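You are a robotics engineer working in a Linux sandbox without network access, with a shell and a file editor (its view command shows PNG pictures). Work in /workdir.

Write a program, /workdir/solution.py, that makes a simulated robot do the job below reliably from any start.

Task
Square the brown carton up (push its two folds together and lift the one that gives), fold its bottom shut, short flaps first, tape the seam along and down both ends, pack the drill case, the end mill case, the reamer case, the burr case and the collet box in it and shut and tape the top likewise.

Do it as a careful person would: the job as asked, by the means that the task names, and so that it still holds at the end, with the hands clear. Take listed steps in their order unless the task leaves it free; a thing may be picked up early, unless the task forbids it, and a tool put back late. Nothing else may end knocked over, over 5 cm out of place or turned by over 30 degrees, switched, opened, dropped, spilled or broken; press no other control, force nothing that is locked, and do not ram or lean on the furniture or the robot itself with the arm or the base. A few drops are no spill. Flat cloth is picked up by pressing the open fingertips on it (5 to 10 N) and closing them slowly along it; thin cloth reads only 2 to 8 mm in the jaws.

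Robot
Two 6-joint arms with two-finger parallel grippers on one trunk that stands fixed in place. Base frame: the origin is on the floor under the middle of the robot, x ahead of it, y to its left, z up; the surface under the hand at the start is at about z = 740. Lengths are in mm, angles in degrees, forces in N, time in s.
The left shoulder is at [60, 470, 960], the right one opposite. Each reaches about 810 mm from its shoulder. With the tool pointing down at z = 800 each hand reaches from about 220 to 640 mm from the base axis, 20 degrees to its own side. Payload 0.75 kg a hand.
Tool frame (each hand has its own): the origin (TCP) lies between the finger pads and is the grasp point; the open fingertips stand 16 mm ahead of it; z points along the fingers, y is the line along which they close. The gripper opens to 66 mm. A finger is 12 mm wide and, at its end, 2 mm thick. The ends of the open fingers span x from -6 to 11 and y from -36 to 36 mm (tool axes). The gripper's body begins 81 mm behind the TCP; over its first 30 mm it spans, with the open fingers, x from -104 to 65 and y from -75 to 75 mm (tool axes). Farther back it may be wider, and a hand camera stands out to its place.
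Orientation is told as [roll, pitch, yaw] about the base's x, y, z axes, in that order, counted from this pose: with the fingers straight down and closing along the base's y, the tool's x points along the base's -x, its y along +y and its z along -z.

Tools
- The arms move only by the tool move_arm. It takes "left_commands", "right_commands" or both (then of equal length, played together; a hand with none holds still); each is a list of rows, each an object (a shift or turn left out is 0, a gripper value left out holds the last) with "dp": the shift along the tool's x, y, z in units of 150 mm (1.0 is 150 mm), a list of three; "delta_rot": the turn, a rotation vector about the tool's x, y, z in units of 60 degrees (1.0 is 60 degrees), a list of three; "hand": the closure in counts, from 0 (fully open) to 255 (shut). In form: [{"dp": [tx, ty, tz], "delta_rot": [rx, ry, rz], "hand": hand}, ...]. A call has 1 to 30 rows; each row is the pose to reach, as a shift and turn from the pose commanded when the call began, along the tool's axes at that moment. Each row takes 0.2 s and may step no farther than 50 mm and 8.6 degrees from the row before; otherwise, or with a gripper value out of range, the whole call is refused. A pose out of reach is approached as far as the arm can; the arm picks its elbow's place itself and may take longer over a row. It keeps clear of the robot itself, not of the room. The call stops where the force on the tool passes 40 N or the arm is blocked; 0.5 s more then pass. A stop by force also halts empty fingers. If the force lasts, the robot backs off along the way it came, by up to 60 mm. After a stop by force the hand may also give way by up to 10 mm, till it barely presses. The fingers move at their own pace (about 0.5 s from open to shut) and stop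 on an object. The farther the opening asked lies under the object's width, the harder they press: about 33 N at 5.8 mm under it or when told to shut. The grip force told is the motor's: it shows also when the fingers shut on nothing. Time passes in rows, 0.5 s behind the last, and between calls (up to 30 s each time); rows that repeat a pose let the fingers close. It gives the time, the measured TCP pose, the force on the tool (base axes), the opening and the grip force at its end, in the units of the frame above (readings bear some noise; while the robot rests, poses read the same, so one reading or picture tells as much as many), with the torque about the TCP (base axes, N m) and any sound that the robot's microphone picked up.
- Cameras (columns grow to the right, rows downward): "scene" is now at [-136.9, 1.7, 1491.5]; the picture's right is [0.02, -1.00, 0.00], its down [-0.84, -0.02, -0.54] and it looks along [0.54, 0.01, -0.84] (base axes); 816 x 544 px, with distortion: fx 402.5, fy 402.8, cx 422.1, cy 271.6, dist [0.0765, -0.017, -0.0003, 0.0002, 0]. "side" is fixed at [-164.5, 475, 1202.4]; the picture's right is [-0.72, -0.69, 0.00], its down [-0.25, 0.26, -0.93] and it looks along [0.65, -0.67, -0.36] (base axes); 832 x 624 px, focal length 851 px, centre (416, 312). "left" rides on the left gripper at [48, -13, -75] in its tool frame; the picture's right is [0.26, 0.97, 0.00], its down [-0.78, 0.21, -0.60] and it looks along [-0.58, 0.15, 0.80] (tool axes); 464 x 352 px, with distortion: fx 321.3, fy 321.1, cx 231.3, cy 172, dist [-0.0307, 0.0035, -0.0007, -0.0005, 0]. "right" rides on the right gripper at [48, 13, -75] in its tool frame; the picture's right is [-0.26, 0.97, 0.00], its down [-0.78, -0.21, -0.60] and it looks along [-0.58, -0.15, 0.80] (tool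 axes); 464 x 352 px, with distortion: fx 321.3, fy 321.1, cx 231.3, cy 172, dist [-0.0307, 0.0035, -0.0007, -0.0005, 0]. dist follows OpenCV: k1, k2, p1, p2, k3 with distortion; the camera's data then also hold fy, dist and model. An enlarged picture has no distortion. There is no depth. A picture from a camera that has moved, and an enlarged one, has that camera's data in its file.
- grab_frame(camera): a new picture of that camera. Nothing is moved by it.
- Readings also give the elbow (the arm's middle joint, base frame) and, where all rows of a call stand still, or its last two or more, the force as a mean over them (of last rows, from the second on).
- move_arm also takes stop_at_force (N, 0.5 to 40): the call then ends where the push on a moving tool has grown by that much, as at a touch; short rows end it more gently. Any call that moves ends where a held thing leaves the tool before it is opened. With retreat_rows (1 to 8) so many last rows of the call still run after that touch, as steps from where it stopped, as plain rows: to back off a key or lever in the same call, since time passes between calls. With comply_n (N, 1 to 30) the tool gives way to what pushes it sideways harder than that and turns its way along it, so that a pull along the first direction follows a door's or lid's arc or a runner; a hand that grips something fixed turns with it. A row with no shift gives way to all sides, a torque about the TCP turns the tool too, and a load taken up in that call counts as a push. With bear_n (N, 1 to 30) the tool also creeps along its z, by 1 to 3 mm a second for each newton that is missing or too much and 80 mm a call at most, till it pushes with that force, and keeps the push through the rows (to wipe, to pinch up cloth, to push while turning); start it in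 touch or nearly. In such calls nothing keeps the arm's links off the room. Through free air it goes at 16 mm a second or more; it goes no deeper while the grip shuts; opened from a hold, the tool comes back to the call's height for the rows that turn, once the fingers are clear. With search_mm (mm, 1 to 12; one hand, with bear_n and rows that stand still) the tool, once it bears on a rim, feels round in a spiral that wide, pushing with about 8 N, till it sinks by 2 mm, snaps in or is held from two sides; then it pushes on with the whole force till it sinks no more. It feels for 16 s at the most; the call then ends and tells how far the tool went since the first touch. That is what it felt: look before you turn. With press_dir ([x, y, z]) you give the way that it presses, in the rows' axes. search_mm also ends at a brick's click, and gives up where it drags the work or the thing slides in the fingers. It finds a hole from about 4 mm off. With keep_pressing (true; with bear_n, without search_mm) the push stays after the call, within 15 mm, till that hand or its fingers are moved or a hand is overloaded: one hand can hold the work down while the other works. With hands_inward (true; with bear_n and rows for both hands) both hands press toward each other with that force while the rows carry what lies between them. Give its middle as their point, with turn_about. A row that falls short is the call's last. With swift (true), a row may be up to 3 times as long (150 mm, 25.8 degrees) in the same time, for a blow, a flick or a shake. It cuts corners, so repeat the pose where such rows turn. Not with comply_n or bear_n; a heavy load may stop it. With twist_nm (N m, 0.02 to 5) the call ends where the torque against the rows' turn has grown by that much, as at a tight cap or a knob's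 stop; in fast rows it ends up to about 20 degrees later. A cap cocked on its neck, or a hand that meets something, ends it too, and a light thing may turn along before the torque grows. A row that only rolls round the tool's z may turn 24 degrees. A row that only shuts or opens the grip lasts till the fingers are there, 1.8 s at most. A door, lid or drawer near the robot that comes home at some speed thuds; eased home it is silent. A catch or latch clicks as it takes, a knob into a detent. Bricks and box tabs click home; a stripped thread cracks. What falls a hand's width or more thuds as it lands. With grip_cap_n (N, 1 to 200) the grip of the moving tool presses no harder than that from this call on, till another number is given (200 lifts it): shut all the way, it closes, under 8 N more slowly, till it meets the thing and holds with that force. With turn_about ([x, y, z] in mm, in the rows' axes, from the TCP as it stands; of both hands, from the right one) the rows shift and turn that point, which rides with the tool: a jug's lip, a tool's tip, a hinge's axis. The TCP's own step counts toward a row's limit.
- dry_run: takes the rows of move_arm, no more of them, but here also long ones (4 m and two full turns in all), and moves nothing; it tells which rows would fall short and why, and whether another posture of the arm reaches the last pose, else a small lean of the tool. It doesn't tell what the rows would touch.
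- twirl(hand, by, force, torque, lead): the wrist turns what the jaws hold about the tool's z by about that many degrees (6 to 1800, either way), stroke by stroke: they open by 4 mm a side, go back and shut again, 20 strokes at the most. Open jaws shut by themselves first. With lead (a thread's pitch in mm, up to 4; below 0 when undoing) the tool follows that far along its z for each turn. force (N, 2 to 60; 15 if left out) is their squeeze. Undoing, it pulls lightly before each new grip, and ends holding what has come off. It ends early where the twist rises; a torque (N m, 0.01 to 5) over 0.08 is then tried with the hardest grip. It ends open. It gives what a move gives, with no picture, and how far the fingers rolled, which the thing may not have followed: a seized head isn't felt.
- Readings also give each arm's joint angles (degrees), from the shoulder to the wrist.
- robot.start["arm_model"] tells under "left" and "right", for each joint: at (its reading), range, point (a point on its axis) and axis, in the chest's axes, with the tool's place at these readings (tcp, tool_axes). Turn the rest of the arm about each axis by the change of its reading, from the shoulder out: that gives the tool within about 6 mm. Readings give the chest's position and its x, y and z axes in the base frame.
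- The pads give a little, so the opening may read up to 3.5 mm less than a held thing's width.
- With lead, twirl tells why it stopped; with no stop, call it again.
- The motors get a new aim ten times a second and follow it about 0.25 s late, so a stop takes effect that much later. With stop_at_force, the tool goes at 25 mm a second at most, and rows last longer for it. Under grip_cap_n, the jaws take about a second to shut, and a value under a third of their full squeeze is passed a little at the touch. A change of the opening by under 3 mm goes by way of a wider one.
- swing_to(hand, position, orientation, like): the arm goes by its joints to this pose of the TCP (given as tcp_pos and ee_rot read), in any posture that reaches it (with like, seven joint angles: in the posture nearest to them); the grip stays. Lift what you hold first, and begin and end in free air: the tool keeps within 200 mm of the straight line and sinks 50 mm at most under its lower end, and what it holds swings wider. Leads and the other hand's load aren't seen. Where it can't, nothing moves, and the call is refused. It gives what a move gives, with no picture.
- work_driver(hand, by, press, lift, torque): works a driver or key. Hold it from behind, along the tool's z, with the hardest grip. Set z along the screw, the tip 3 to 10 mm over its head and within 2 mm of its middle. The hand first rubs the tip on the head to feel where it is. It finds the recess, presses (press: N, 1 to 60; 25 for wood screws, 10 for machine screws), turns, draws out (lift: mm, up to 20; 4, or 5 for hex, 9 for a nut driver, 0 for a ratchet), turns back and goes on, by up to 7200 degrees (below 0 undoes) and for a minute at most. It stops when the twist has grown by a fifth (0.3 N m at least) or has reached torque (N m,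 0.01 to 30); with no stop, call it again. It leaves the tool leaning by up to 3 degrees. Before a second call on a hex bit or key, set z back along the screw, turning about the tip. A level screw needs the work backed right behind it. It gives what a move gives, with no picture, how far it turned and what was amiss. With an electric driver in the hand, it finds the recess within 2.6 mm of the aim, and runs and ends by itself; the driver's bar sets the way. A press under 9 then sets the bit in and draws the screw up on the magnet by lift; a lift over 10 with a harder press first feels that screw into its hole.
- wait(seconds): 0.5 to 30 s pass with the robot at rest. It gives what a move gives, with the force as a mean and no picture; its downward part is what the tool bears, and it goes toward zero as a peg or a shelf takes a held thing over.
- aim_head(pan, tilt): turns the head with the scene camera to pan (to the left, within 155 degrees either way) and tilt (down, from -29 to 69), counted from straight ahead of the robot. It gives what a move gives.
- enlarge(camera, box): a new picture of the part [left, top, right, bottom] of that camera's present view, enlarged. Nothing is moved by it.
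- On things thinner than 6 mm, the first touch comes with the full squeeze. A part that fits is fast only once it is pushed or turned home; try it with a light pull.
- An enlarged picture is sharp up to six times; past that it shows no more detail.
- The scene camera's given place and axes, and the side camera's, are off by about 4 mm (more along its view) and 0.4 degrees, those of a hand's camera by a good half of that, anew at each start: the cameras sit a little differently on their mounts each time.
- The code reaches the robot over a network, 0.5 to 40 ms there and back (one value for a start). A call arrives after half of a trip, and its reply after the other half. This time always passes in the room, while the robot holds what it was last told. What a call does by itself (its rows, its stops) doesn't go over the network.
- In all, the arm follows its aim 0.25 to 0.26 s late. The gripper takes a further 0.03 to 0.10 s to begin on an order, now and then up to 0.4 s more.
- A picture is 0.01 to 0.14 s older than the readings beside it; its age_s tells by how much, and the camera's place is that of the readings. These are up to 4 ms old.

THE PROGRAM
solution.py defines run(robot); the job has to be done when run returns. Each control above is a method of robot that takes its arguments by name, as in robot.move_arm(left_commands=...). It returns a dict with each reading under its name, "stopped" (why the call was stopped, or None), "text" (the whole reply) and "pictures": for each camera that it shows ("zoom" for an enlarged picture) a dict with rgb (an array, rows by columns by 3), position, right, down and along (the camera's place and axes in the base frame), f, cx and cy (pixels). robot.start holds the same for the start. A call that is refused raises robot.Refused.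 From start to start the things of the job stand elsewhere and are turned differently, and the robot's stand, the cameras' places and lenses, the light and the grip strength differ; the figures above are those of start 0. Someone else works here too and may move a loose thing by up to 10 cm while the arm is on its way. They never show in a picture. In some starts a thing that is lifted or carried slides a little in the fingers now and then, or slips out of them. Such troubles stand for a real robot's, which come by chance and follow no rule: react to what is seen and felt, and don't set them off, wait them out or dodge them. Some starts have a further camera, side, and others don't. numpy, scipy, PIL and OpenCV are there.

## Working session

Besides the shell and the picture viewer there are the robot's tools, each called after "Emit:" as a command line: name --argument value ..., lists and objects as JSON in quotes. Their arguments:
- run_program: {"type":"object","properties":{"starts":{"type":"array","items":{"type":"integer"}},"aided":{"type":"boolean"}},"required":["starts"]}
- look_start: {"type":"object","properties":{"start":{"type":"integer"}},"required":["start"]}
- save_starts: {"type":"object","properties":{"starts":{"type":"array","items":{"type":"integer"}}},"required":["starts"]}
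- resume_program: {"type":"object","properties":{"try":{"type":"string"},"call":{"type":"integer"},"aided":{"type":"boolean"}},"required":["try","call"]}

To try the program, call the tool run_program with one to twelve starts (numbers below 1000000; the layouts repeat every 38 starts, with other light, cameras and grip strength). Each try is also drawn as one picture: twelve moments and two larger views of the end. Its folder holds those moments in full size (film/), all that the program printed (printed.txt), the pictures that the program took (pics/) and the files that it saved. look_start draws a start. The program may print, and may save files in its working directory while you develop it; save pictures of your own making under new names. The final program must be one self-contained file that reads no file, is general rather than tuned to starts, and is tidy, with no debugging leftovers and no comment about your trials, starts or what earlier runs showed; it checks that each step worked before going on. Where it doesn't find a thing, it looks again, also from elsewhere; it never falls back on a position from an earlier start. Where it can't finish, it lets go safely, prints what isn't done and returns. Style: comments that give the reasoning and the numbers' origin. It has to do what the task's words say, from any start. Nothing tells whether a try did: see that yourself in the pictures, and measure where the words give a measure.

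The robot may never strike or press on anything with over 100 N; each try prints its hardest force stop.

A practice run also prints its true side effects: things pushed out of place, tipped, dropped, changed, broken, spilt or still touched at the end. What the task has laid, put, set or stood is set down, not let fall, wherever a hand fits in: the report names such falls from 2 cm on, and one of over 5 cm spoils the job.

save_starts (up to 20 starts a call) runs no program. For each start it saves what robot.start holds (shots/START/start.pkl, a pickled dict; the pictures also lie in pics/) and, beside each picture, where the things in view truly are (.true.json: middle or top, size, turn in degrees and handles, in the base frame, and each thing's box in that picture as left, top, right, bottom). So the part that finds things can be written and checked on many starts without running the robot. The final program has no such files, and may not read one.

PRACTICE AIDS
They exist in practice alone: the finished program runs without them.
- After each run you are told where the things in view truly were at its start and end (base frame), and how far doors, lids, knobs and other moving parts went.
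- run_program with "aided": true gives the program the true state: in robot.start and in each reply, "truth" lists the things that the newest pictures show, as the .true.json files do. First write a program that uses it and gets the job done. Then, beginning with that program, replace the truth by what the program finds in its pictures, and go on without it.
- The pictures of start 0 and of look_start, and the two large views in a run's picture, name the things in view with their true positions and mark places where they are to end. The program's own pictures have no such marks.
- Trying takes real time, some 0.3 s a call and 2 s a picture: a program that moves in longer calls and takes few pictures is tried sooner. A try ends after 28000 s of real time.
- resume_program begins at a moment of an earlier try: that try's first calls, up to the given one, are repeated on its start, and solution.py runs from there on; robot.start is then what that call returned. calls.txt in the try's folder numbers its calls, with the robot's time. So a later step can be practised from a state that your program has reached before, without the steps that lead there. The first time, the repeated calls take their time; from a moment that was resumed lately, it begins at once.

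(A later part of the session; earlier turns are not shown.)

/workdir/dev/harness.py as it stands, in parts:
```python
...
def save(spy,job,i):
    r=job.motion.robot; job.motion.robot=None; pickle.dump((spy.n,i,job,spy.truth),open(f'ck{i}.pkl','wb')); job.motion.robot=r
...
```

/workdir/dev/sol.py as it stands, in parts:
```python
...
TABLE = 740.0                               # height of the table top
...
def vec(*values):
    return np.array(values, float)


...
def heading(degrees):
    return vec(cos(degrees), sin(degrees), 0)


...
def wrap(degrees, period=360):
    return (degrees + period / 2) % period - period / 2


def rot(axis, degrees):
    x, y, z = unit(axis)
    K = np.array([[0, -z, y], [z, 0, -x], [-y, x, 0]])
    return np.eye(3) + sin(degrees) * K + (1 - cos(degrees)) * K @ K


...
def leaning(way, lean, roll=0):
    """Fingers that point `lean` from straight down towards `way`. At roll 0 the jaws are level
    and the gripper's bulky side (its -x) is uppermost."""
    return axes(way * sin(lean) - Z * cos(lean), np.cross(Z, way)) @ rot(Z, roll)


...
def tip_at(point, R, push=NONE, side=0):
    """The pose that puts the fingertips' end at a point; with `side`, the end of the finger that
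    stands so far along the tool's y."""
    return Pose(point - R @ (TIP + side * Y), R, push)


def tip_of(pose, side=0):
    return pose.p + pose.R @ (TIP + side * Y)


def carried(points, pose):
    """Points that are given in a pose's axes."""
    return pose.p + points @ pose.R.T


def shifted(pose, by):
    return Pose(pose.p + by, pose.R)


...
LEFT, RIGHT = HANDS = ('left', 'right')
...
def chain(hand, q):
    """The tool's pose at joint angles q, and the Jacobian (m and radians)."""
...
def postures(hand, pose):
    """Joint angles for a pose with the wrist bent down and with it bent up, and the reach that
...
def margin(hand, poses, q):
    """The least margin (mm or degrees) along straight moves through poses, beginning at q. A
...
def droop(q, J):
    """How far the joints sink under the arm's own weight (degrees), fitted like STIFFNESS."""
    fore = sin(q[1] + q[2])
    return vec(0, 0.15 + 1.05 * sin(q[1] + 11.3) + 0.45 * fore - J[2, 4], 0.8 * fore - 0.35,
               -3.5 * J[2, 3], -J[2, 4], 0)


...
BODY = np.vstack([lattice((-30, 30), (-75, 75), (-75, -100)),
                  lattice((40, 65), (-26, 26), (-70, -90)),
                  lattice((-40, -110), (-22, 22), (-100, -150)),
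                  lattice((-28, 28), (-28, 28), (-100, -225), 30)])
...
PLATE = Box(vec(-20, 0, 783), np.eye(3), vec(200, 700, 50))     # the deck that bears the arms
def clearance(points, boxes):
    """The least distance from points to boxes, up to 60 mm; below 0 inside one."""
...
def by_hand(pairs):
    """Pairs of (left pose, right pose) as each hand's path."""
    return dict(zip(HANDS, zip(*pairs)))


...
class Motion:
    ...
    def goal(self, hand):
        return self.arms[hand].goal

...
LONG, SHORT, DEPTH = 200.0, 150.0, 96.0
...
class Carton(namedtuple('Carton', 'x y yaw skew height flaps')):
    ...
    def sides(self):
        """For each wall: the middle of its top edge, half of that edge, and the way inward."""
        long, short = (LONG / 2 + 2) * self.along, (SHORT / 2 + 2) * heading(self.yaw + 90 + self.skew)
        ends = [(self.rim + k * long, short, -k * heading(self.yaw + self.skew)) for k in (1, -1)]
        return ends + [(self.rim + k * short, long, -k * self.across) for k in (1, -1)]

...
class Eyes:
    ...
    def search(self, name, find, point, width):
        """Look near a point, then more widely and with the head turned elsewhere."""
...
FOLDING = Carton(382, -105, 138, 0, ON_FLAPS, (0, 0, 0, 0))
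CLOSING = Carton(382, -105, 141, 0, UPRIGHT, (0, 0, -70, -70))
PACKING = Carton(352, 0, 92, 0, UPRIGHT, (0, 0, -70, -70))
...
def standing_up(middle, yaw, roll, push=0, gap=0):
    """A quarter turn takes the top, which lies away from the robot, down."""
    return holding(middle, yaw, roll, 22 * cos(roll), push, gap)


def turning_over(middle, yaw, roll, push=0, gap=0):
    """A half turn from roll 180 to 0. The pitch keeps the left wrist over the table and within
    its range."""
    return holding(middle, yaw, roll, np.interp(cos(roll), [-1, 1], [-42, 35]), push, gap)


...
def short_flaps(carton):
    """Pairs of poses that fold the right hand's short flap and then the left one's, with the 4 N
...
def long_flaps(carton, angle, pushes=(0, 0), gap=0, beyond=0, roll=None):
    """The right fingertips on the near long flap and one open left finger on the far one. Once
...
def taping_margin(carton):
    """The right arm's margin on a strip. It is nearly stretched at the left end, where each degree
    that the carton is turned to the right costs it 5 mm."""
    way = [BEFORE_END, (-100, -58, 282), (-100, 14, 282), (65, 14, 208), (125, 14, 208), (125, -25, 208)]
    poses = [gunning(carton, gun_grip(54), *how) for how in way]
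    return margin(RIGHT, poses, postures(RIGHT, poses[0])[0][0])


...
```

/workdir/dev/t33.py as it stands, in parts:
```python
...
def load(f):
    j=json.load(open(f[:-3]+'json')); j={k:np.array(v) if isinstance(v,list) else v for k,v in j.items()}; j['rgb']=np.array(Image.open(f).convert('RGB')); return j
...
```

```bash
cd /workdir/dev; cat > t53.py <<'EOF'
from sol import *
np.set_printoptions(precision=1,suppress=True,linewidth=150)
def best(hand,poses):
    m=max(margin(hand,poses,q) for q in postures(hand,poses[0])[0])
    r=min(postures(hand,p)[1] for p in poses)
    return '%3.0f/%3.0f'%(m,r)
def both(pairs):
    d=by_hand(pairs); return ' '.join(best(h,d[h]) for h in HANDS)
def longroute(carton,first):
    near=long_flaps(carton,first,gap=20,beyond=40)
    return ([[shifted(p,50*Z) for p in near],near,long_flaps(carton,first,gap=20 if first==0 else 0)]+[long_flaps(carton,a) for a in (0,45,90)]+[long_flaps(carton,90,roll=0)])
def standroute(F,y=-200,x=400):
    high=vec(*F[:2],TABLE+165); middle=vec(x,y+75,TABLE+SHORT/2); yaw=90
    way=[standing_up(middle+120*Z,yaw,0,gap=70),standing_up(middle,yaw,0,gap=25),standing_up(middle,yaw,0)]
    way+=[standing_up(middle+k*(high-middle),yaw,roll,10) for k,roll in ((0.3,5),(0.6,15),(1,45))]
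    way+=[standing_up(high,yaw+k*wrap(F.yaw-yaw),45+45*k,10) for k in (0.25,.5,.75,1)]
    m=F.rim-50*Z
    left,right=standing_up(m+168*Z,F.yaw,90,gap=45)
    return way+[standing_up(m,F.yaw,90,0,20),(tip_at(tip_of(left),rot(F.across,-35)@left.R),right)]
def turnroute(carton):
    high=vec(*(carton.rim+PACKING.rim)[:2]/2,TABLE+175)
    middle,yaw=carton.rim-DEPTH/2*Z,carton.yaw
    way=[turning_over(middle+120*Z,yaw,180,gap=60),turning_over(middle,yaw,180,gap=25),turning_over(middle,yaw,180),turning_over(vec(*middle[:2],high[2]),yaw,180,10)]
    way+=[turning_over(high,np.interp(roll,[120,180],[PACKING.yaw,yaw]),roll,10) for roll in range(160,-1,-20)]
    return way
def straight(goal):
    m=goal.rim-35*Z
    return [turning_over(PACKING.rim-35*Z,PACKING.yaw,0),turning_over(m,goal.yaw,0),turning_over(m,goal.yaw,0,gap=25),turning_over(m+180*Z,goal.yaw,0,gap=45)]
def steady(carton):
    press=tip_at(carton.rim+10*carton.along-55*carton.across+2*Z,leaning(-heading(carton.yaw-55),40,-90))
    return best(LEFT,[shifted(press,35*Z),press])
def chk(carton):
    way=heading(carton.yaw-15)
    return best(RIGHT,[tip_at(carton.sides[1][0]-80*way+45*Z,leaning(way,30))])
for x,y in ((382,-105),(395,-105),(405,-105),(415,-105),(395,-115),(405,-115),(405,-95)):
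    F=FOLDING._replace(x=x,y=y); C=CLOSING._replace(x=x,y=y)
    print((x,y),'F: stand',both(standroute(F)),'| short',both(short_flaps(F)),'| long',both(longroute(F,0)),'| turn',both(turnroute(F._replace(yaw=F.yaw+5))),'| steady',steady(F),'chk',chk(F),'tape',round(taping_margin(F)))
    print('           C: strt ',both(straight(C)),'| short',both(short_flaps(C)),'| long',both(longroute(C,-95)),'| steady',steady(C),'chk',chk(C),'tape',round(taping_margin(C)))
EOF
python3 t53.py
```

```text
(382, -105) F: stand  10/153  21/ 72 | short  24/ 45  25/ 37 | long  24/ 41  26/216 | turn  19/166  21/ 56 | steady  28/ 46 chk  32/ 55 tape 19
           C: strt   12/191  15/ 73 | short  24/ 60  27/ 54 | long  16/ 67  12/246 | steady  25/ 70 chk  29/ 62 tape 18
(395, -105) F: stand   9/144  21/ 59 | short  24/ 39  24/ 26 | long  24/ 33  26/209 | turn  18/162  19/ 43 | steady  26/ 37 chk  30/ 44 tape 20
           C: strt   12/188  13/ 60 | short  23/ 54  26/ 42 | long  17/ 57  13/235 | steady  23/ 61 chk  26/ 50 tape 18
(405, -105) F: stand   8/136  20/ 50 | short  24/ 35  17/ 17 | long  23/ 27  26/203 | turn  18/159  17/ 34 | steady  24/ 30 chk  28/ 34 tape 21
           C: strt   12/185  11/ 51 | short  22/ 50  26/ 34 | long  18/ 49  13/227 | steady  21/ 54 chk  24/ 41 tape 18
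(415, -105) F: stand   7/128  19/ 40 | short  24/ 30   9/  9 | long  21/ 21  26/196 | turn  18/156  15/ 24 | steady  22/ 23 chk  25/ 25 tape 21
           C: strt   11/182   9/ 41 | short  21/ 45  24/ 25 | long  16/ 40  14/219 | steady  19/ 47 chk  21/ 31 tape 18
(395, -115) F: stand   9/139  21/ 61 | short  24/ 31  25/ 29 | long  23/ 27  26/213 | turn  18/153  19/ 45 | steady  24/ 30 chk  30/ 46 tape 21
           C: strt   11/178  13/ 62 | short  21/ 45  26/ 46 | long  17/ 51  13/241 | steady  21/ 54 chk  27/ 53 tape 18
(405, -115) F: stand   8/130  21/ 51 | short  23/ 26  21/ 21 | long  21/ 21  26/207 | turn  18/150  17/ 35 | steady  22/ 23 chk  28/ 37 tape 21
           C: strt   11/175  11/ 52 | short  20/ 41  26/ 38 | long  17/ 43  14/232 | steady  19/ 47 chk  24/ 43 tape 18
(405, -95) F: stand   7/142  20/ 48 | short  24/ 43  14/ 14 | long  24/ 33  26/198 | turn  18/169  17/ 32 | steady  26/ 37 chk  28/ 32 tape 11
           C: strt   12/194  10/ 49 | short  24/ 58  25/ 30 | long  17/ 54  13/221 | steady  23/ 61 chk  23/ 38 tape 19
```

```bash
cd /workdir/dev; head -30 ../runs/109_start131/log.txt | cut -c1-200; cat harness.py | head -120
```

```text
== [50] 0 look over the table t=122 cpu=27 heard 
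    [530.0, -196.0, 742.0] -93.0 0 bbf=0 btf=0 bw=178 rbf=-0
    true [ 527.1 -270.8  746.5] yaw -92.4 up [ 1. -0.  0.] th 2.0 | seen [ 522.8 -272.3  -91.6]
  [67] picked reamer case left (np.float64(180.0), np.float64(0.0), np.float64(0.0), np.float64(0.0)) [338.5 156.4  19.9   0. ] true [341.0, 156.0, 753.0] w 25.7 sunk 1.1
  [85] picked burr case left (np.float64(0.0), np.float64(0.0), np.float64(0.0), np.float64(0.0)) [458.9 149.7   0.5   0. ] true [461.0, 152.0, 750.0] w 35.4 sunk 1.3
  [103] picked end mill case left (np.float64(180.0), np.float64(20.0), np.float64(0.0), np.float64(0.0)) [476.2   2.9 160.    0. ] true [479.0, 5.0, 752.0] w 39.7 sunk 1.4
  [121] picked collet box left (np.int64(180), np.int64(0), np.int64(0), np.int64(0)) [374.7 -16.4 113.1   0. ] true [378.0, -15.0, 764.0] w 44.5 sunk 2.5
  at clear_table:1922 > improve:1909 > f:101 > pick:1831 > aim_at:1826
Trying to make room: the drill case has been moved.
== [134] TROUBLE t=319 cpu=65 heard 
    [530.0, -196.0, 742.0] -93.0 0 bbf=0 btf=0 bw=178 fbf=0 ftf=0 lbf=0 ltf=0 lw=2 rbf=-0
    true [ 527.1 -270.9  746.3] yaw -92.4 up [ 1. -0.  0.] th 2.0 | seen [ 522.8 -272.3  -91.6]
  [152] picked drill case left (np.float64(180.0), np.float64(30.0), np.float64(0.0), np.float64(0.0)) [ 286.5 -163.1  101.3    0. ] true [289.0, -163.0, 751.0] w 44.7 sunk 1.2
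== [162] 1 make room t=373 cpu=78 heard 
    [530.0, -196.0, 742.0] -93.0 0 bbf=0 btf=0 bw=178 fbf=0 rbf=-0
    true [ 527.  -270.8  746.5] yaw -92.4 up [ 1. -0.  0.] th 2.0 | seen [ 522.8 -272.3  -91.6]
  [189] fold gave True 6.5
== [197] 2 square the carton up t=456 cpu=84 heard 
    [393.0, -163.0, 742.0] -90.0 0 bbf=0 btf=0 bw=109 rbf=-0 rtf=-0 rw=71
    true [ 392.8 -187.   814.2] yaw -89.9 up [1. 0. 0.] th 71.0 | seen [ 387.8 -185.6  -90.6   14.5]
  [209] NOTE left hand out of reach, approached as far as the arm can: row 16 (row 16: the arm would meet the robot's body; short by  None
  at stand_up:2062 > both:384 > follow:378 > send:354 > act:299
Trying to stand it bottom up: a pose was out of reach.
== [210] TROUBLE t=488 cpu=87 heard 
    [316.0, -151.0, 864.0] -39.0 90 bbf=0 bw=106.4 ftf=0.7 lbf=0 ltf=0 lw=73.6 rbf=-0 rtf=-0 rw=73.6
    true [ 379.3 -106.7  864. ] yaw -39.1 up [ 0.  0. -1.] th 73.6 | seen [ 387.9 -185.6  -90.5   14.5]
  [213] NOTE left hand out of reach, approached as far as the arm can: row 2 (row 2: the arm would meet the robot's body; short by 12 None
Withdrawing: a pose was out of reach.
== [214] TROUBLE t=494 cpu=87 heard 
    [316.0, -151.0, 864.0] -39.0 90 bbf=0 btf=0 bw=106.4 fbf=0.2 ftf=0.7 lbf=0 ltf=0 lw=73.6 rw=73.6
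"""dev only: logs truth, counts calls, saves checkpoints"""
import glob,sys,os,pickle,contextlib,traceback,time; sys.path.insert(0,'/workdir/dev')
import sol
from sol import *
np.set_printoptions(precision=1,suppress=True,linewidth=220)
class Spy:
    def __init__(s,robot,n=0,start=None):
        s.r=robot; s.n=n; s.start=start or robot.start; s.Refused=robot.Refused; s.now={}; s.truth={}; s.clock=0; s.watch=None; s.pics=[]; s.q=None
    def __getattr__(s,name):
        def f(**k):
            s.n+=1; r=getattr(s.r,name)(**k); s.clock=r.get('clock',s.clock)
            if r.get('truth') and r.get('pictures'):
                t=r['truth']; s.now={x['name']:x for x in (t['things'] if isinstance(t,dict) else t)}; s.truth.update(s.now)
            if 'left_tcp_pos' in r: s.q={h:np.delete(r[h+'_joint angles'],2) for h in HANDS}
            if name=='enlarge': s.pics.append((s.n,{a:b for a,b in r['pictures']['zoom'].items() if a!='rgb'},dict(s.now),s.q))
            odd=[l for l in r['text'].split('\n') if 'heard' in l or 'reach' in l]
            if r.get('stopped') or any(set(l.replace(',','').split())-{'heard:','rip'} for l in odd): print(f'  [{s.n}] NOTE',' | '.join(odd)[:120],r.get('stopped') and r['stopped'][:100])
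            if name=='move_arm' and s.watch: s.watch(r)
            return r
        return f
def angles(T):
    o={k.replace('brown carton ',''):v['now'] for k,v in T.items() if 'now' in v}; c=T.get('brown carton',{})
    return f"T {c.get('centre')} {c.get('yaw')} {c.get('tilt')} "+' '.join(''.join(w[0] for w in k.split())+'=%g'%v for k,v in sorted(o.items()))
def boxpose(now):
    T={k.replace('brown carton','').strip():v for k,v in now.items() if k.startswith('brown')}
    th=[T[k]['now'] for k in ('left wall','right wall') if k in T]+[180-T[k]['now'] for k in ('back wall',) if k in T]
    th=th[0] if th else 90; d=vec(cos(th),0,sin(th)); e=vec(-sin(th),0,cos(th))
    W={'front':-75*d-2*Z,'back':75*d+2*Z,'left':-100*X+2*e,'right':100*X-2*e}; P=[];Q=[]
    for k,v in T.items():
        w=k.split()
        if k=='': P.append(W['front']);Q.append(v['centre'])
        elif w[-1]=='wall': P.append(W[w[0]]);Q.append(v['centre'])
        elif w[-1]=='flap': P.append(W[w[0]]+Y*(48 if w[0] in('front','back') else 45)*(1 if w[1]=='top' else -1));Q.append(v['pivot'])
    if len(P)<3: return None
    P=np.array(P,float);Q=np.array(Q,float); R=Rotation.align_vectors(Q-Q.mean(0),P-P.mean(0))[0].as_matrix()
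    return Q.mean(0)-R@P.mean(0),R,th
def logged(fn):
    def run(robot):
        with open('log.txt','w',buffering=1) as f, contextlib.redirect_stdout(f):
            spy=Spy(robot)
            try: fn(spy)
            except Exception: traceback.print_exc(file=f)
            pickle.dump(spy.pics,open('pics.pkl','wb'))
    return run
def report(spy,job,tag):
    v=job.eyes.view(vec(420,-60,800),620); b=boxpose(spy.now); print(f'== [{spy.n}] {tag} t={spy.clock:.0f} cpu={time.process_time():.0f} heard',job.motion.heard[-60:]); job.motion.heard=''
    print('   ',angles(spy.now)[2:]); 
    if b: print('    true',b[0],'yaw %.1f'%azimuth(b[1][:,0]),'up',b[1][:,1],'th',b[2],'| seen',np.array([*job.carton[:5],*job.carton.flaps]) if job.carton else job.lying if job.lying is not None else job.flat)
def save(spy,job,i):
    r=job.motion.robot; job.motion.robot=None; pickle.dump((spy.n,i,job,spy.truth),open(f'ck{i}.pkl','wb')); job.motion.robot=r
def staged(resume=None,last=99,hook=None,tries=2):
    @logged
    def run(spy):
        i=0
        if resume:
            spy.n,i,job,spy.truth=pickle.load(open(glob.glob('/workdir/runs/'+resume)[0],'rb')); job.motion.robot=spy; i+=1; [a.__dict__.setdefault('guessed',True) for a in job.motion.arms.values()]
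        else: job=Job(spy)
        if hook: hook(spy,job)
        notes(spy,job,tries)
        for i,(words,*step) in list(enumerate(job.steps()))[i:last+1]:
            if not job.attempt(words,*step): report(spy,job,'FAILED'); return
            report(spy,job,f'{i} {words}'); save(spy,job,i)
    return run
def peek(spy,job,tag='',width=450):
    c=job.carton; m=job.motion; job.eyes.view(c.rim,width); b=boxpose(spy.now); F=lambda v:vec(v@c.along,v@c.across,v[2])
    A=angles(spy.now).split(); A=[a for a in A if '=' in a and 'w=' not in a]
    print(f'[{spy.n}] {tag}',' '.join(A),'box',b and F(b[0]-c.rim+48*Z),b and '%.0f'%wrap(azimuth(b[1][:,0])-c.yaw,180),b and '%.0f'%np.degrees(np.arccos(min(1,abs(b[1][2,1])))),'lag',*[F(m.lag(h)) for h in HANDS],'F',*['%.0f'%np.linalg.norm(m.goal(h).push[:3]) for h in HANDS])
def stepwise(spy,job,when=lambda k:k.get('step',30)<=8):
    m=job.motion; follow=Motion.follow
    def f(self,paths,**k):
        if not when(k): return follow(self,paths,**k)
        for row in zip(*paths.values()): follow(self,{h:[p] for h,p in zip(paths,row)},**k); peek(spy,job)
    Motion.follow=f
def truegun(spy,job):
    g=spy.now.get('blue tape gun')
    if not g: return None
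    P=job.motion.pose(RIGHT); G=P.R@job.grip.R.T; C=vec(*g['centre'])
    a=unit(G@vec(-93,-17.5,0)); d=unit(vec(*g['handles'][0])-C); return C,Rotation.from_rotvec(np.cross(a,d)).as_matrix()@G
def gunlog(spy,job):
    roll=Job.roll
    def f(self,*way,**k):
        roll(self,*way,**k); c=self.carton; self.eyes.view(c.rim+way[-1][0]*c.along+60*Z,420); t=truegun(spy,job); F=lambda v:vec(v@c.along,v@c.across,v[2])
        A=' '.join(a for a in angles(spy.now).split() if 'f=' in a); b=boxpose(spy.now)
        print(f'[{spy.n}]',np.array(way[-1][:3],float),'read',np.array(self.roller()),'true',t and F(t[0]+t[1]@ROLLER-c.rim),'w',self.motion.opening(RIGHT),'box',b and F(b[0]-c.rim+48*Z))
    Job.roll=f

def griplog(spy,job):
    g=Motion.grip
    def f(self,jaws,**k):
        g(self,jaws,**k)
        if len(jaws)==2: peek(spy,job,'grip %s read %s'%(np.array(list(jaws.values())),[self.opening(h) for h in HANDS]))
    Motion.grip=f

class Enough(Exception): pass
def notes(spy,job,tries):
    """log sub-steps and troubles; give up after `tries` troubles in one step"""
    def wrapm(name):
        g=getattr(Job,name)
        if hasattr(g,'plain'): g=g.plain
        def f(self,*a):
            r=g(self,*a)
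            if name=='roll_down': print(f'  [{spy.n}] strip whole',r)
            elif name=='pick': print(f'  [{spy.n}] picked',a[0],a[1],tuple(np.round(a[2])),self.layout.cases[a[0]],'true',spy.truth.get(a[0],{}).get('centre'),'w',self.motion.opening(a[1]),'sunk %.1f'%self.sunk[2])
            elif name=='centre': print(f'  [{spy.n}] centred; off %.1f'%off_middle(self.eyes.view(self.carton.rim,400),self.carton,a[0]),spy.now.get(a[0],{}).get('centre'),spy.now.get(a[0],{}).get('tilt'))
            elif name=='start_fold': print(f'  [{spy.n}] fold gave',r,a[1])
            elif name=='look_at_grip': print(f'  [{spy.n}] grip',self.grip.p,'%.0f'%np.degrees(np.arctan2(self.grip.R[0,2],-self.grip.R[2,2])))
            else: self.eyes.view(self.carton.rim,500); print(f'  [{spy.n}] {name}',angles(spy.now)[2:],'m%.0f'%taping_margin(self.carton))
            return r
        f.plain=g; setattr(Job,name,f)
    for n in ('fold_short_flaps','fold_long_flaps','roll_down','pick','look_at_grip','start_fold','centre'): wrapm(n)
    w=getattr(Job.withdraw,'plain',Job.withdraw); at=getattr(Job.attempt,'plain',Job.attempt); count=[0]
    def withdraw(self):
        report(spy,self,'TROUBLE') if self.eyes.white is not None else None
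        count[0]+=1
        if count[0]>tries: raise Enough
        w(self)
    def attempt(self,words,step,*a):
        count[0]=0
        def traced(*a):
            try: step(*a)
```

```bash
cd /workdir/dev; cat ../src/d_eyes.py; ls ../runs/109_start131 | head -30
```

```text
# ---------------------------------------------------------------------------------------------
# Looking

# Pan and tilt of the head: the first shows the whole table, the others are for looking again.
HEAD = [(-8, 50), (12, 54), (-30, 48)]
WHOLE_TABLE = vec(450, -150, TABLE), 1500

# Postures in which the head's camera sees both open fingers against the table: the place of the
# fingertips, the heading, lean and roll of `leaning`, and which way the wrist is bent. Of many
# such, these leave the least doubt about the joints' zeros (under 2 mm at the fingertips).
SHOWINGS = {LEFT: [(290, 110, 890, -40, 80, 30, 0), (430, 40, 880, -100, 40, 180, 0),
                   (280, 140, 880, -150, 30, -30, 0), (300, 140, 930, -110, 80, 60, 0),
                   (330, 20, 980, -40, 90, 60, 0), (390, 30, 840, -120, 40, 0, 1)],
            RIGHT: [(300, -440, 860, 60, 60, 0, 0), (350, -300, 980, 10, 90, 0, 0),
                    (280, -120, 940, 90, 80, 180, 0), (430, -140, 850, 60, 60, 0, 1),
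                    (320, -370, 950, 60, 90, 120, 1), (430, -200, 850, 130, 30, -150, 1)]}

# How far the camera's place and axes (as told) and each arm's joint zeros (as measured) may be off.
DOUBT = np.r_[4, 4, 6, 0.4, 0.4, 0.4, [1, 0.5, 0.8, 2, 2, 2.5] * 2]


class Eyes:
    """The head's camera, brought into agreement with the arms, and the hands' cameras."""

    def __init__(self, motion):
        self.motion, self.mounting, self.white = motion, np.zeros(6), None
        self.head = self.whole = self.backdrop = None
        self.sizes = {hand: motion.robot.start['pictures'][hand]['rgb'].shape[1::-1] for hand in HANDS}

    def aim(self, head):
        if head != self.head:
            self.motion.call('aim_head', pan=head[0], tilt=head[1])
            self.whole = self.motion.call('grab_frame', camera='scene')['pictures']['scene']
            self.head = head

    def view(self, point, width, head=HEAD[0]):
        """A picture from the head of about `width` mm round a point."""
        self.aim(head)
        whole = View(self.whole, vec(0, 0, 255))
        size = vec(*whole.shape[::-1])
        part = size * min(1, width * whole.scale(point) / size[0])
        corner = np.clip(whole.pixels(point)[0] - part / 2, 0, size - part)
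        box = np.int32([*corner, *(corner + part)]).tolist()
        view = View(self.motion.call('enlarge', camera='scene', box=box)['pictures']['zoom'], self.white)
        self.white = view.white
        return view.remounted(self.mounting)

    def hand_view(self, hand):
        """A picture from a hand, placed where the hand truly is."""
        view = View(self.motion.call('enlarge', camera=hand, box=[0, 0, *self.sizes[hand]])['pictures']['zoom'])
        q = self.motion.joints(hand)
        true, read = (chain(hand, angles)[0] for angles in (q, q - self.motion.arms[hand].zero))
        turn = true.R @ read.R.T
        view.position, view.frame = true.p + turn @ (view.position - read.p), turn @ view.frame
        return view

    def calibrate(self):
        """Show the fingers to the head's camera, and find the camera's error and the joints'
        zeros that put them where they were seen."""
        motion, sightings, empty = self.motion, [], self.view(*WHOLE_TABLE)
        for pair in zip(*SHOWINGS.values()):
            motion.travel({hand: postures(hand, tip_at(vec(x, y, z), leaning(heading(way), lean, roll)))[0][bent]
                           for hand, (x, y, z, way, lean, roll, bent) in zip(HANDS, pair)},
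                          {LEFT: 66, RIGHT: 66})
            for hand in HANDS:
                view = self.view(tip_of(motion.pose(hand)), 300)
                sightings += [(hand, motion.joints(hand), view, side, pixel)
                              for side, pixel in find_tips(view, motion.pose(hand), empty).items()]
        motion.rest(*HANDS)

        def misses(errors):
            zeros, rows = dict(zip(HANDS, errors[6:].reshape(2, 6))), []
            for hand, q, view, side, pixel in sightings:
                end = tip_of(chain(hand, q + zeros[hand])[0], side)
                rows.append((view.remounted(errors[:6]).pixels(end)[0] - pixel) / view.scale(end))
            return np.reshape(rows, (-1, 2))

        # A fingertip is found within about 1 mm; a wrong find loses its weight round by round.
        errors, weights = np.zeros(18), np.ones(len(sightings))
        for tolerance in (8, 4, 2.5, 2.5):
            errors = least_squares(lambda x: np.r_[(misses(x).T * weights).ravel(), x / DOUBT], errors).x
            weights = 1 / (1 + np.sum(misses(errors) ** 2, axis=1) / tolerance ** 2)
        for hand, zero in zip(HANDS, errors[6:].reshape(2, 6)):
            if sum(weight > 0.5 for weight, seen in zip(weights, sightings) if seen[0] == hand) < 6:
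                raise Trouble(f'the {hand} fingers were not seen well enough to aim them')
            motion.set_zero(hand, zero)
        self.mounting = errors[:6]
        return misses(errors)

    def search(self, name, find, point, width):
        """Look near a point, then more widely and with the head turned elsewhere."""
        looks = [(point, width, HEAD[0]), (point, width + 300, HEAD[0])]
        looks += [(vec(450, y, TABLE), 800, head) for head in HEAD for y in (150, -200, -550)]
        for look in looks:
            found = find(self.view(*look))
            if found is not None:
                return found
        raise Trouble(f'the {name} was not found')

    def map_table(self, things):
        """Map the table, and note the card-coloured drawings behind it."""
        view = self.view(*WHOLE_TABLE)
        card = np.uint8(view.coloured('card') > 0.2) & ~cv2.dilate(view.outline(*things), np.ones((15, 15)))
        self.backdrop = view, cv2.dilate(card, np.ones((5, 5)))
        return TableMap(view, things)

    def card(self, view):
        """Evidence for the carton alone: none from the drawings, the tape or the orange case."""
        evidence = view.evidence('card')
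        doubtful = np.maximum(view.taken_over(*self.backdrop), ramp(view.strength, 0.5, 0.65))
        return np.float32(np.where(evidence > 0, evidence * (1 - doubtful), evidence))
calls.txt
ck0.pkl
ck1.pkl
ck2.pkl
film
film.png
log.txt
pics
pics.pkl
printed.txt
solution.py
```

```bash
cd /workdir/dev; cat > t54.py <<'EOF'
from harness import *
import glob,re
zs={}
for f in sorted(glob.glob('../runs/*/ck0.pkl')):
    try: job=pickle.load(open(f,'rb'))[2]
    except Exception as e: continue
    zs[int(re.search(r'start(\d+)',f).group(1))]={h:job.motion.arms[h].zero for h in HANDS}
pickle.dump(zs,open('zeros.pkl','wb'))
print(len(zs))
def cmd(hand,pose,zero,bent):
    q=postures(hand,pose)[0][bent]; J=chain(hand,q)[1]
    return chain(hand,q-zero-droop(q,J))[0]
def cl(pose,z,bent=1): return clearance(carried(BODY,cmd(LEFT,pose,z,bent)),[PLATE])
def stat(tag,pose,bent=1):
    v={k:cl(pose,z[LEFT],bent) for k,z in zs.items()}; a=np.sort(list(v.values()))
    print(tag,'q',postures(LEFT,pose)[0][bent].round(),'min',a[:6],'med %.1f'%np.median(a),[(k,round(v[k],1)) for k in (114,127,131,126,128,132) if k in v])
for x in (382,392,400):
    F=FOLDING._replace(x=x)
    for g in (0,12,20): stat(f'stand {x} {g}',standing_up(F.rim-50*Z,F.yaw,90,0,g)[0])
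    C=CLOSING._replace(x=x)
    for g in (0,12,25): stat(f'close {x} {g}',turning_over(C.rim-31*Z,C.yaw,0,0,g)[0])
EOF
python3 t54.py
```

```text
36
stand 382 0 q [ 76.  43. 113.  37. -71.  76.] min [2.7 4.6 5.  6.  6.5 6.6] med 7.6 [(114, np.float64(6.8)), (127, np.float64(7.1)), (131, np.float64(2.7)), (126, np.float64(8.0)), (128, np.float64(7.6)), (132, np.float64(6.9))]
stand 382 12 q [ 77.  43. 115.  38. -72.  77.] min [-6.2 -4.  -1.8 -0.7  0.1  0.1] med 7.0 [(114, np.float64(5.3)), (127, np.float64(6.2)), (131, np.float64(-6.2)), (126, np.float64(7.7)), (128, np.float64(7.3)), (132, np.float64(6.4))]
stand 382 20 q [ 78.  42. 117.  38. -73.  77.] min [-11.2 -10.   -7.4  -6.6  -5.8  -5.4] med 6.2 [(114, np.float64(-0.6)), (127, np.float64(5.5)), (131, np.float64(-11.2)), (126, np.float64(7.2)), (128, np.float64(7.1)), (132, np.float64(6.1))]
close 382 0 q [ 75.  36. 105.  72. -31. -47.] min [2.2 2.7 3.3 3.6 3.8 5.5] med 12.2 [(114, np.float64(8.1)), (127, np.float64(8.8)), (131, np.float64(2.2)), (126, np.float64(22.9)), (128, np.float64(15.8)), (132, np.float64(11.5))]
close 382 12 q [ 76.  35. 107.  71. -32. -45.] min [-6.6 -4.6 -4.  -4.  -3.8 -3.1] med 2.7 [(114, np.float64(-1.2)), (127, np.float64(-0.8)), (131, np.float64(-4.6)), (126, np.float64(13.5)), (128, np.float64(6.4)), (132, np.float64(2.0))]
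close 382 25 q [ 77.  34. 110.  70. -33. -43.] min [-10.5 -10.2  -9.7  -8.9  -8.3  -8.2] med -5.0 [(114, np.float64(-4.8)), (127, np.float64(-8.0)), (131, np.float64(-10.2)), (126, np.float64(3.4)), (128, np.float64(-3.9)), (132, np.float64(-8.2))]
stand 392 0 q [ 75.  44. 112.  35. -70.  76.] min [6.1 6.5 6.6 6.7 6.9 6.9] med 7.9 [(114, np.float64(6.9)), (127, np.float64(7.2)), (131, np.float64(6.5)), (126, np.float64(8.3)), (128, np.float64(7.7)), (132, np.float64(7.0))]
stand 392 12 q [ 76.  43. 115.  36. -72.  77.] min [3.9 4.6 5.7 5.8 6.3 6.4] med 7.4 [(114, np.float64(6.5)), (127, np.float64(6.8)), (131, np.float64(3.9)), (126, np.float64(7.7)), (128, np.float64(7.4)), (132, np.float64(6.6))]
stand 392 20 q [ 77.  42. 116.  37. -73.  77.] min [-2.   0.1  2.3  3.5  4.2  4.2] med 7.0 [(114, np.float64(6.3)), (127, np.float64(6.0)), (131, np.float64(-2.0)), (126, np.float64(7.5)), (128, np.float64(7.1)), (132, np.float64(6.2))]
close 392 0 q [ 74.  36. 104.  71. -30. -47.] min [11.6 12.4 12.9 13.4 13.7 13.9] med 20.7 [(114, np.float64(18.2)), (127, np.float64(16.0)), (131, np.float64(12.4)), (126, np.float64(33.0)), (128, np.float64(25.9)), (132, np.float64(18.0))]
close 392 12 q [ 75.  35. 107.  70. -31. -45.] min [3.  3.5 4.1 4.4 4.5 6.1] med 12.7 [(114, np.float64(8.9)), (127, np.float64(9.4)), (131, np.float64(3.0)), (126, np.float64(23.6)), (128, np.float64(16.4)), (132, np.float64(11.8))]
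close 392 25 q [ 76.  34. 109.  69. -32. -43.] min [-6.6 -5.  -4.3 -4.1 -3.8 -3.5] med 2.5 [(114, np.float64(-1.3)), (127, np.float64(-0.9)), (131, np.float64(-5.0)), (126, np.float64(13.4)), (128, np.float64(6.2)), (132, np.float64(1.8))]
stand 400 0 q [ 74.  44. 112.  34. -69.  77.] min [6.2 6.6 6.7 6.8 7.  7. ] med 8.0 [(114, np.float64(7.0)), (127, np.float64(7.8)), (131, np.float64(6.6)), (126, np.float64(8.3)), (128, np.float64(7.8)), (132, np.float64(7.2))]
stand 400 12 q [ 75.  43. 114.  35. -71.  77.] min [5.9 6.3 6.4 6.4 6.6 6.7] med 7.5 [(114, np.float64(6.6)), (127, np.float64(6.9)), (131, np.float64(6.3)), (126, np.float64(8.0)), (128, np.float64(7.4)), (132, np.float64(6.7))]
stand 400 20 q [ 75.  42. 116.  35. -72.  78.] min [5.2 5.7 6.1 6.1 6.2 6.4] med 7.2 [(114, np.float64(6.4)), (127, np.float64(6.6)), (131, np.float64(6.1)), (126, np.float64(7.6)), (128, np.float64(7.2)), (132, np.float64(6.5))]
close 400 0 q [ 73.  37. 104.  71. -29. -47.] min [15.8 16.6 17.9 19.4 19.4 21.5] med 26.8 [(114, np.float64(26.3)), (127, np.float64(21.9)), (131, np.float64(15.8)), (126, np.float64(41.0)), (128, np.float64(33.9)), (132, np.float64(23.4))]
close 400 12 q [ 74.  36. 106.  69. -30. -45.] min [10.6 11.1 11.6 12.2 12.5 12.6] med 19.3 [(114, np.float64(16.9)), (127, np.float64(14.8)), (131, np.float64(11.1)), (126, np.float64(31.6)), (128, np.float64(24.5)), (132, np.float64(16.7))]
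close 400 25 q [ 75.  34. 109.  68. -31. -43.] min [0.9 1.5 2.  2.4 2.5 3.9] med 10.6 [(114, np.float64(6.8)), (127, np.float64(7.2)), (131, np.float64(0.9)), (126, np.float64(21.5)), (128, np.float64(14.2)), (132, np.float64(9.9))]
```

```bash
cd /workdir/dev; for s in 126 128; do grep -n -A22 "11 pack the collet" ../runs/109_start$s/log.txt | cut -c1-220; done
```

```text
58:== [498] 11 pack the collet box t=1070 cpu=209 heard 
59-    [431.0, -7.0, 790.0] -91.0 90 ltf=0 lw=88.6
60-    true [354.   -8.  789.8] yaw -90.6 up [-0.  0.  1.] th 88.6 | seen [358.   -3.6  89.8   1.4 838.   -1.7   1.8 -70.3 -71.8]
61-  at seal:2322 > f:101 > fold_short_flaps:2083
62-Trying to fold and tape its top: a short flap did not go down inside.
63-== [526] TROUBLE t=1158 cpu=234 heard 
64-    [429.0, -55.0, 790.0] -41.0 90 bbf=90 bw=91.4 fbf=90 lbf=89.7 ltf=136.5 lw=88.6 rbf=89.7 rtf=121.3 rw=88.6
65-    true [ 380.  -114.5  790. ] yaw -40.8 up [0. 0. 1.] th 88.6 | seen [ 384.3 -107.8  139.4    1.1  838.    15.8   -2.1  -73.6  -72.9]
66-  [548] fold_short_flaps [426.0, -51.0, 790.0] -41.0 90 btf=-72 bw=91.4 rtf=89.9 rw=88.6 m18
67-[554]  bbf=90 btf=-72 fbf=90 ftf=-85.6 lbf=89.7 ltf=88.1 rtf=89.9 box [-1.7  7.  -0.1] -1 0 lag [ 1.6 -1.1 -1.2] [ 0.6  2.2 -1.3] F 0 0
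68-[556]  bbf=90 btf=-65 fbf=90 ftf=-72.9 lbf=89.7 ltf=88.1 rtf=89.9 box [-1.3  0.3 -0.1] 0 0 lag [ 0.2 -2.6 10.6] [ 3.2 -0.8 -0.8] F 0 0
69-[558]  bbf=90 btf=-63 fbf=90 ftf=-72 lbf=89.7 ltf=88.1 rtf=89.9 box [-1.3  0.3 -0.1] 0 0 lag [ 1.8  1.9 -1.1] [ 0.6  0.8 -0.1] F 0 0
70-[560]  bbf=90 btf=-59.3 fbf=90 ftf=-65.9 ltf=88.1 rtf=89.9 box [-1.2  0.3 -0.2] 0 0 lag [ 2.1  1.7 -7.1] [ 0.   3.  -2.1] F 4 4
71-[562]  bbf=90 btf=-55.8 fbf=90 ftf=-63.2 ltf=88.1 rtf=89.9 box [-1.2  0.3 -0.2] 0 0 lag [ 2.   2.7 -4.2] [-0.7  3.6 -3.8] F 2 3
72-[564]  bbf=90 btf=-53.7 fbf=90 ftf=-59.1 ltf=88.1 rtf=89.9 box [-1.2  0.3 -0.2] 0 0 lag [ 0.7  4.9 -1. ] [-2.1  1.5 -1.4] F 1 1
73-[566]  bbf=90 btf=-46.7 fbf=90 ftf=-51.2 ltf=88.1 rtf=89.9 box [-1.2  0.3 -0.2] 0 0 lag [ 1.2  5.7 -2.6] [-1.4  2.  -3.6] F 1 1
74-[568]  bbf=90 btf=-40.3 fbf=90 ftf=-43.9 ltf=88.1 rtf=89.9 box [-1.2  0.3 -0.2] 0 0 lag [ 0.3  5.9 -1.9] [-1.6  1.6 -1.8] F 1 1
75-[570]  bbf=90 btf=-33.5 fbf=90 ftf=-34.5 ltf=88.1 rtf=89.9 box [-1.2  0.3 -0.2] 0 0 lag [-0.   5.7 -1.8] [-1.4  0.8 -1.2] F 2 1
76-[572]  bbf=90 btf=-26.2 fbf=90 ftf=-25.5 ltf=88.1 rtf=89.9 box [-1.2  0.3 -0.2] 0 0 lag [ 0.2  5.  -1.8] [-1.4  0.7 -0.7] F 2 1
77-[574]  bbf=90 btf=-18.3 fbf=90 ftf=-13.9 ltf=88.1 rtf=89.9 box [-1.2  0.3 -0.2] 0 0 lag [ 0.6  4.2 -1.5] [-2.2  0.5 -0.8] F 3 1
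78-[576]  bbf=90 btf=-9.4 fbf=90 ftf=-0 ltf=88.1 rtf=89.9 box [-1.2  0.3 -0.2] 0 0 lag [-0.2  0.4 -3.1] [-2.3  1.7 -3.5] F 3 1
79-[578]  bbf=90 btf=0.3 fbf=90 ftf=11 ltf=88.1 rtf=89.9 box [-1.2  0.3 -0.2] 0 0 lag [-1.9 -0.9 -2.5] [-3.4  1.4 -5.2] F 3 1
80-[580]  bbf=90 btf=9.4 fbf=90 ftf=18.3 ltf=88.1 rtf=89.9 box [-1.2  0.3 -0.2] 0 0 lag [-2.   1.7 -4.3] [-3.8  1.  -4.9] F 3 1
50:== [488] 11 pack the collet box t=1047 cpu=203 heard 
51-    [434.0, -1.0, 790.0] -90.0 90 ltf=0
52-  at seal:2322 > f:101 > fold_short_flaps:2083
53-Trying to fold and tape its top: a short flap did not go down inside.
54-== [515] TROUBLE t=1131 cpu=227 heard 
55-    [437.0, -45.0, 790.0] -39.0 90 bbf=90 bw=92.5 fbf=90 lbf=89.7 ltf=135.8 lw=87.5 rbf=89.7 rtf=103.5 rw=87.5
56-    true [ 390.6 -106.   789.9] yaw -39.7 up [ 0. -0.  1.] th 87.5 | seen [ 382.5 -108.3  138.5    2.5  838.    10.7   -3.2  -71.   -69.3]
57-  [537] fold_short_flaps [435.0, -41.0, 790.0] -40.0 90 btf=-70.6 bw=92.6 rtf=90 rw=87.4 m18
58-[543]  bbf=90 btf=-70.6 fbf=90 ftf=-78.3 lbf=89.7 ltf=88.1 rtf=89.9 box [-5.1 -2.2 -0.1] -0 0 lag [ 0.5  1.1 -3. ] [-1.7 -2.2 -0.2] F 0 0
59-[545]  bbf=90 btf=-67.7 fbf=90 ftf=-70.3 lbf=89.7 ltf=88.1 rtf=89.9 box [-4.9 -5.4 -0.1] 1 0 lag [-2.6 -1.4  8. ] [ 1.9 -5.5  2. ] F 0 0
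60-[547]  bbf=90 btf=-59.9 fbf=90 ftf=-70.2 ltf=88.1 rtf=89.9 box [-4.6 -5.8 -0.2] 1 0 lag [ 0.9 -0.  -0.6] [-1.2  0.2 -0.8] F 0 0
61-[549]  bbf=90 btf=-56.4 fbf=90 ftf=-66.5 ltf=88.1 rtf=89.9 box [-4.6 -5.8 -0.2] 1 0 lag [ 2.7  0.1 -5.8] [ 0.   3.  -3.4] F 4 4
62-[551]  bbf=90 btf=-53.9 fbf=90 ftf=-62.2 ltf=88.1 rtf=89.9 box [-4.6 -5.8 -0.2] 1 0 lag [ 4.   0.3 -3.8] [-0.2  3.2 -1.6] F 2 2
63-[553]  bbf=90 btf=-52 fbf=90 ftf=-57.9 ltf=88.1 rtf=89.9 box [-4.6 -5.8 -0.2] 1 0 lag [ 3.2  1.9 -1.3] [-0.7  0.2 -2. ] F 1 1
64-[555]  bbf=90 btf=-45.9 fbf=90 ftf=-50.1 ltf=88.1 rtf=89.9 box [-4.6 -5.8 -0.2] 1 0 lag [ 3.6  2.8 -1.1] [-0.2  0.7 -2.8] F 1 1
65-[557]  bbf=90 btf=-39.6 fbf=90 ftf=-42 ltf=88.1 rtf=89.9 box [-4.6 -5.8 -0.2] 1 0 lag [ 3.   3.5 -1.5] [-0.2  0.1 -1.3] F 1 1
66-[559]  bbf=90 btf=-31.5 fbf=90 ftf=-34.2 ltf=88.1 rtf=89.9 box [-4.6 -5.8 -0.2] 1 0 lag [ 3.   3.1 -1. ] [ 0.3  1.5 -2.1] F 1 1
67-[561]  bbf=90 btf=-24.4 fbf=90 ftf=-26.9 ltf=88.1 rtf=89.9 box [-4.6 -5.8 -0.2] 1 0 lag [ 2.8  4.8 -0.5] [ 0.1  0.4 -1.6] F 1 1
68-[563]  bbf=90 btf=-16.7 fbf=90 ftf=-14.4 ltf=88.1 rtf=89.9 box [-4.6 -5.8 -0.2] 1 0 lag [ 2.8  2.8 -0.5] [ 0.4  0.5 -1.3] F 2 1
69-[565]  bbf=90 btf=-8 fbf=90 ftf=-2.9 ltf=88.1 rtf=89.9 box [-4.6 -5.8 -0.2] 1 0 lag [ 2.4  1.2 -1.5] [-0.9  0.4 -3.7] F 2 1
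70-[567]  bbf=90 btf=3.6 fbf=90 ftf=8.2 ltf=88.1 rtf=89.9 box [-4.6 -5.8 -0.2] 1 0 lag [ 2.5  0.3 -2.8] [-1.7  2.9 -4.8] F 3 1
71-[569]  bbf=90 btf=12.8 ftf=16.7 ltf=88.1 rbf=89.7 rtf=89.9 box [-4.6 -5.8 -0.1] 1 0 lag [ 2.7 -0.4 -7.2] [-1.2  2.4 -4.7] F 2 1
72-[571]  bbf=90 btf=21.5 ftf=24 ltf=88.1 rbf=89.7 rtf=89.9 box [-4.6 -5.8 -0.1] 1 0 lag [  2.7  -0.2 -10.5] [-1.   2.  -4.8] F 3 1
```

```bash
cd /workdir/dev; for s in 126 128; do sed -n "1,2000p" ../runs/109_start$s/calls.txt | awk -v s=$s '(s==126 && NR>=518 && NR<=527)||(s==128 && NR>=507 && NR<=516)' | cut -c1-200; done; cat t50.py; sed -n 120,220p harness.py
```

```text
518 1132.9 s swing_to
519 1139.5 s move_arm
520 1140.3 s move_arm
521 1140.4 s enlarge
522 1145.5 s move_arm
523 1146.2 s move_arm
524 1153.1 s move_arm
525 1158.5 s move_arm
526 1158.6 s enlarge
527 1161.9 s move_arm
507 1106.3 s swing_to
508 1113.0 s move_arm
509 1113.7 s move_arm
510 1113.8 s enlarge
511 1118.5 s move_arm
512 1119.2 s move_arm
513 1126.0 s move_arm
514 1131.4 s move_arm
515 1131.5 s enlarge
516 1134.7 s move_arm
import sys,glob,pickle,os; sys.path.insert(0,'/workdir/dev')
from harness import *
from PIL import Image
d=glob.glob('/workdir/runs/'+sys.argv[1])[0]; P=pickle.load(open(d+'/pics.pkl','rb'))
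files=sorted(glob.glob(d+'/pics/*_zoom.png'),key=lambda f:int(os.path.basename(f).split('_')[0]))
files=files[-len(P):]
ims=[]
for n in map(int,sys.argv[2:]):
    i=[j for j,p in enumerate(P) if p[0]==n][0]
    im=cv2.resize(np.array(Image.open(files[i]).convert('RGB')),(660,440)); cv2.putText(im,str(n),(4,24),0,.8,(255,0,255),2); ims.append(im)
ims+=[ims[0]*0]*(-len(ims)%2)
Image.fromarray(np.vstack([np.hstack(ims[k:k+2]) for k in range(0,len(ims),2)])).save('/workdir/view/s.png')
            try: step(*a)
            except Trouble:
                print('  at',' > '.join(f'{f.name}:{f.lineno}' for f in traceback.extract_tb(sys.exc_info()[2])[1:6])); raise
        try: return at(self,words,traced,*a)
        except Enough: return False
    withdraw.plain=w; attempt.plain=at; Job.withdraw=withdraw; Job.attempt=attempt
def sqlog(spy,job):
    m=job.motion; follow=Motion.follow
    def f(self,paths,**k):
        if k.get('step',30)>10: return follow(self,paths,**k)
        for row in zip(*paths.values()):
            follow(self,{h:[p] for h,p in zip(paths,row)},**k); job.eyes.view(vec(*job.flat[:2],780),620); b=boxpose(spy.now); c=spy.now.get('brown carton',{})
            print(f'[{spy.n}] th',b and b[2],'front',c.get('centre'),c.get('yaw'),c.get('tilt'),'tips',*[tip_of(m.pose(h)) for h in HANDS],'lag',*[m.lag(h) for h in HANDS],'F',*[np.array(m.reading[h+'_ft_force']) for h in HANDS],'%.0f'%np.linalg.norm(m.goal(RIGHT).push[:3]))
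    Motion.follow=f
def thlog(spy,job,limit=12):
    m=job.motion; follow=Motion.follow
    def f(self,paths,**k):
        if k.get('step',30)>limit: return follow(self,paths,**k)
        for row in zip(*paths.values()):
            follow(self,{h:[p] for h,p in zip(paths,row)},**k); job.eyes.view(vec(400,-130,820),620); b=boxpose(spy.now)
            if not b: print(f'[{spy.n}] none'); continue
            L=lambda p:(p-b[0])@b[1]
            print(f'[{spy.n}] t={spy.clock:.0f} th',b[2],'mid',b[0],'up',b[1][:,1],'tips in box',*[L(tip_of(m.pose(h))) for h in HANDS],'lag',*[m.lag(h) for h in HANDS],'%.0f'%np.linalg.norm(m.goal(RIGHT).push[:3]))
    Motion.follow=f

def longlog(spy,job):
    g=Job.fold_long_flaps
    def f(self):
        old=Motion.follow; stepwise(spy,job,lambda k:True)
        try: g(self)
        finally: Motion.follow=old
    Job.fold_long_flaps=f
def hooks(*hs): return lambda spy,job:[h(spy,job) for h in hs]
def within(name,when=lambda k:k.get('step',30)<=8,stop=False):
    def hook(spy,job):
        g=getattr(Job,name)
        def f(self,*a):
            old=Motion.follow; stepwise(spy,job,when)
            try: g(self,*a)
            finally: Motion.follow=old
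            if stop: report(spy,job,'STOP'); raise Enough
        setattr(Job,name,f)
    return hook

def before(name,tag):
    """save a checkpoint when Job.name is entered"""
    def hook(spy,job):
        g=getattr(Job,name)
        def f(self,*a):
            r=job.motion.robot; job.motion.robot=None; pickle.dump((spy.n,job,spy.truth),open(f'{tag}.pkl','wb')); job.motion.robot=r; print(f'[{spy.n}] saved {tag}')
            return g(self,*a)
        setattr(Job,name,f)
    return hook
def within_ck(path,fn,hook=None):
    @logged
    def run(spy):
        spy.n,job,spy.truth=pickle.load(open(glob.glob('/workdir/runs/'+path)[0],'rb')); job.motion.robot=spy
        if hook: hook(spy,job)
        notes(spy,job,0)
        try: fn(job)
        except Trouble: traceback.print_exc(file=sys.stdout)
        except Enough: pass
        report(spy,job,'END')
    return run

def gl2(spy,job):
    roll=getattr(Job.roll,'plain',Job.roll); last=[vec(0,0)]
    def f(self,*way,**k):
        h=self.motion.heard; self.motion.heard=''; roll(self,*way,**k); hd=self.motion.heard; self.motion.heard=h+hd
        c=self.carton; w=way[-1]; r=np.array(self.roller()); F=lambda v:vec(v@c.along,v@c.across,v[2]); extra=''
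        if len(w)>3 and np.linalg.norm(r-last[0])>9 and not (w[2]==208 and 70<r[0]<100 and abs(r[1]-last[0][1])<4):
            last[0]=r; self.eyes.view(c.rim+w[0]*c.along+40*Z,380); t=truegun(spy,job); b=boxpose(spy.now)
            extra=f"true {t and F(t[0]+t[1]@ROLLER-c.rim)} {t and round(np.degrees(np.arctan2(t[1][2,0],t[1][:,0]@c.along))%360)} box {b and F(b[0]-c.rim+48*Z)[:2]}"
        print(f'    [{spy.n}] roll',np.array([*w[:3],*(w[3] if len(w)>3 else ())],float).round().astype(int),'read',r,extra,'w',self.motion.opening(RIGHT),hd.replace('heard:',''))
    f.plain=roll; Job.roll=f

def creep(spy,job):
    def fold(self):
        motion = self.motion
        def show(tag):
            self.eyes.view(self.carton.rim,450); print(f'[{spy.n}] t={spy.clock:.0f}',tag,' '.join(a for a in angles(spy.now).split() if a[:3] in('ltf','rtf')),[motion.opening(h) for h in HANDS],[round(self.carton.height - 3 - tip_of(motion.pose(h))[2],1) for h in HANDS])
        carton = self.approach(self.look, lambda carton: by_hand(short_flaps(carton)), {LEFT: 56, RIGHT: 56})
        way = short_flaps(carton)
        motion.both(way[1], step=15)
        motion.settle(*HANDS)
        motion.both(*way[2:], step=8)
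        for force,secs in ((15,1),(15,25),(15,1),(30,1)):
            motion.both(way[-1],step=8); show('down')
            for _ in range(2):
                depths = {hand: carton.height - 3 - tip_of(motion.pose(hand))[2] for hand in HANDS}
                motion.pinch({hand: 3.5 + depth * sin(19) / cos(19) for hand, depth in depths.items()}, force)
            show('pinched'); motion.call('wait', seconds=secs); show('held %d %d'%(force,secs))
            motion.pinch({LEFT: 56, RIGHT: 56}, 200)
            motion.both([short_flap(carton, hand, 40, 0) for hand in HANDS],[short_flap(carton, hand, 45, 25) for hand in HANDS],step=15); show('free'); motion.call('wait', seconds=10); show('free+10')
            motion.both([short_flap(carton, hand, 48, -15,(0,3)) for hand in HANDS],step=8)
        raise Enough
    Job.fold_short_flaps=fold

def skewslot(d):
    def hook(spy,job): sol.SLOTS['collet box']=sol.SLOTS['collet box']._replace(along=d)
    return hook
```

```bash
cd /workdir/dev; python3 t50.py 109_start126 521 526; cp ../view/s.png ../view/s1.png; python3 t50.py 109_start128 510 515; python3 - <<'EOF'
from PIL import Image
import numpy as np
a=np.array(Image.open('/workdir/view/s1.png')); b=np.array(Image.open('/workdir/view/s.png'))
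Image.fromarray(np.vstack([a,b])).save('/workdir/view/s.png')
EOF
```

```text
(no output)
```

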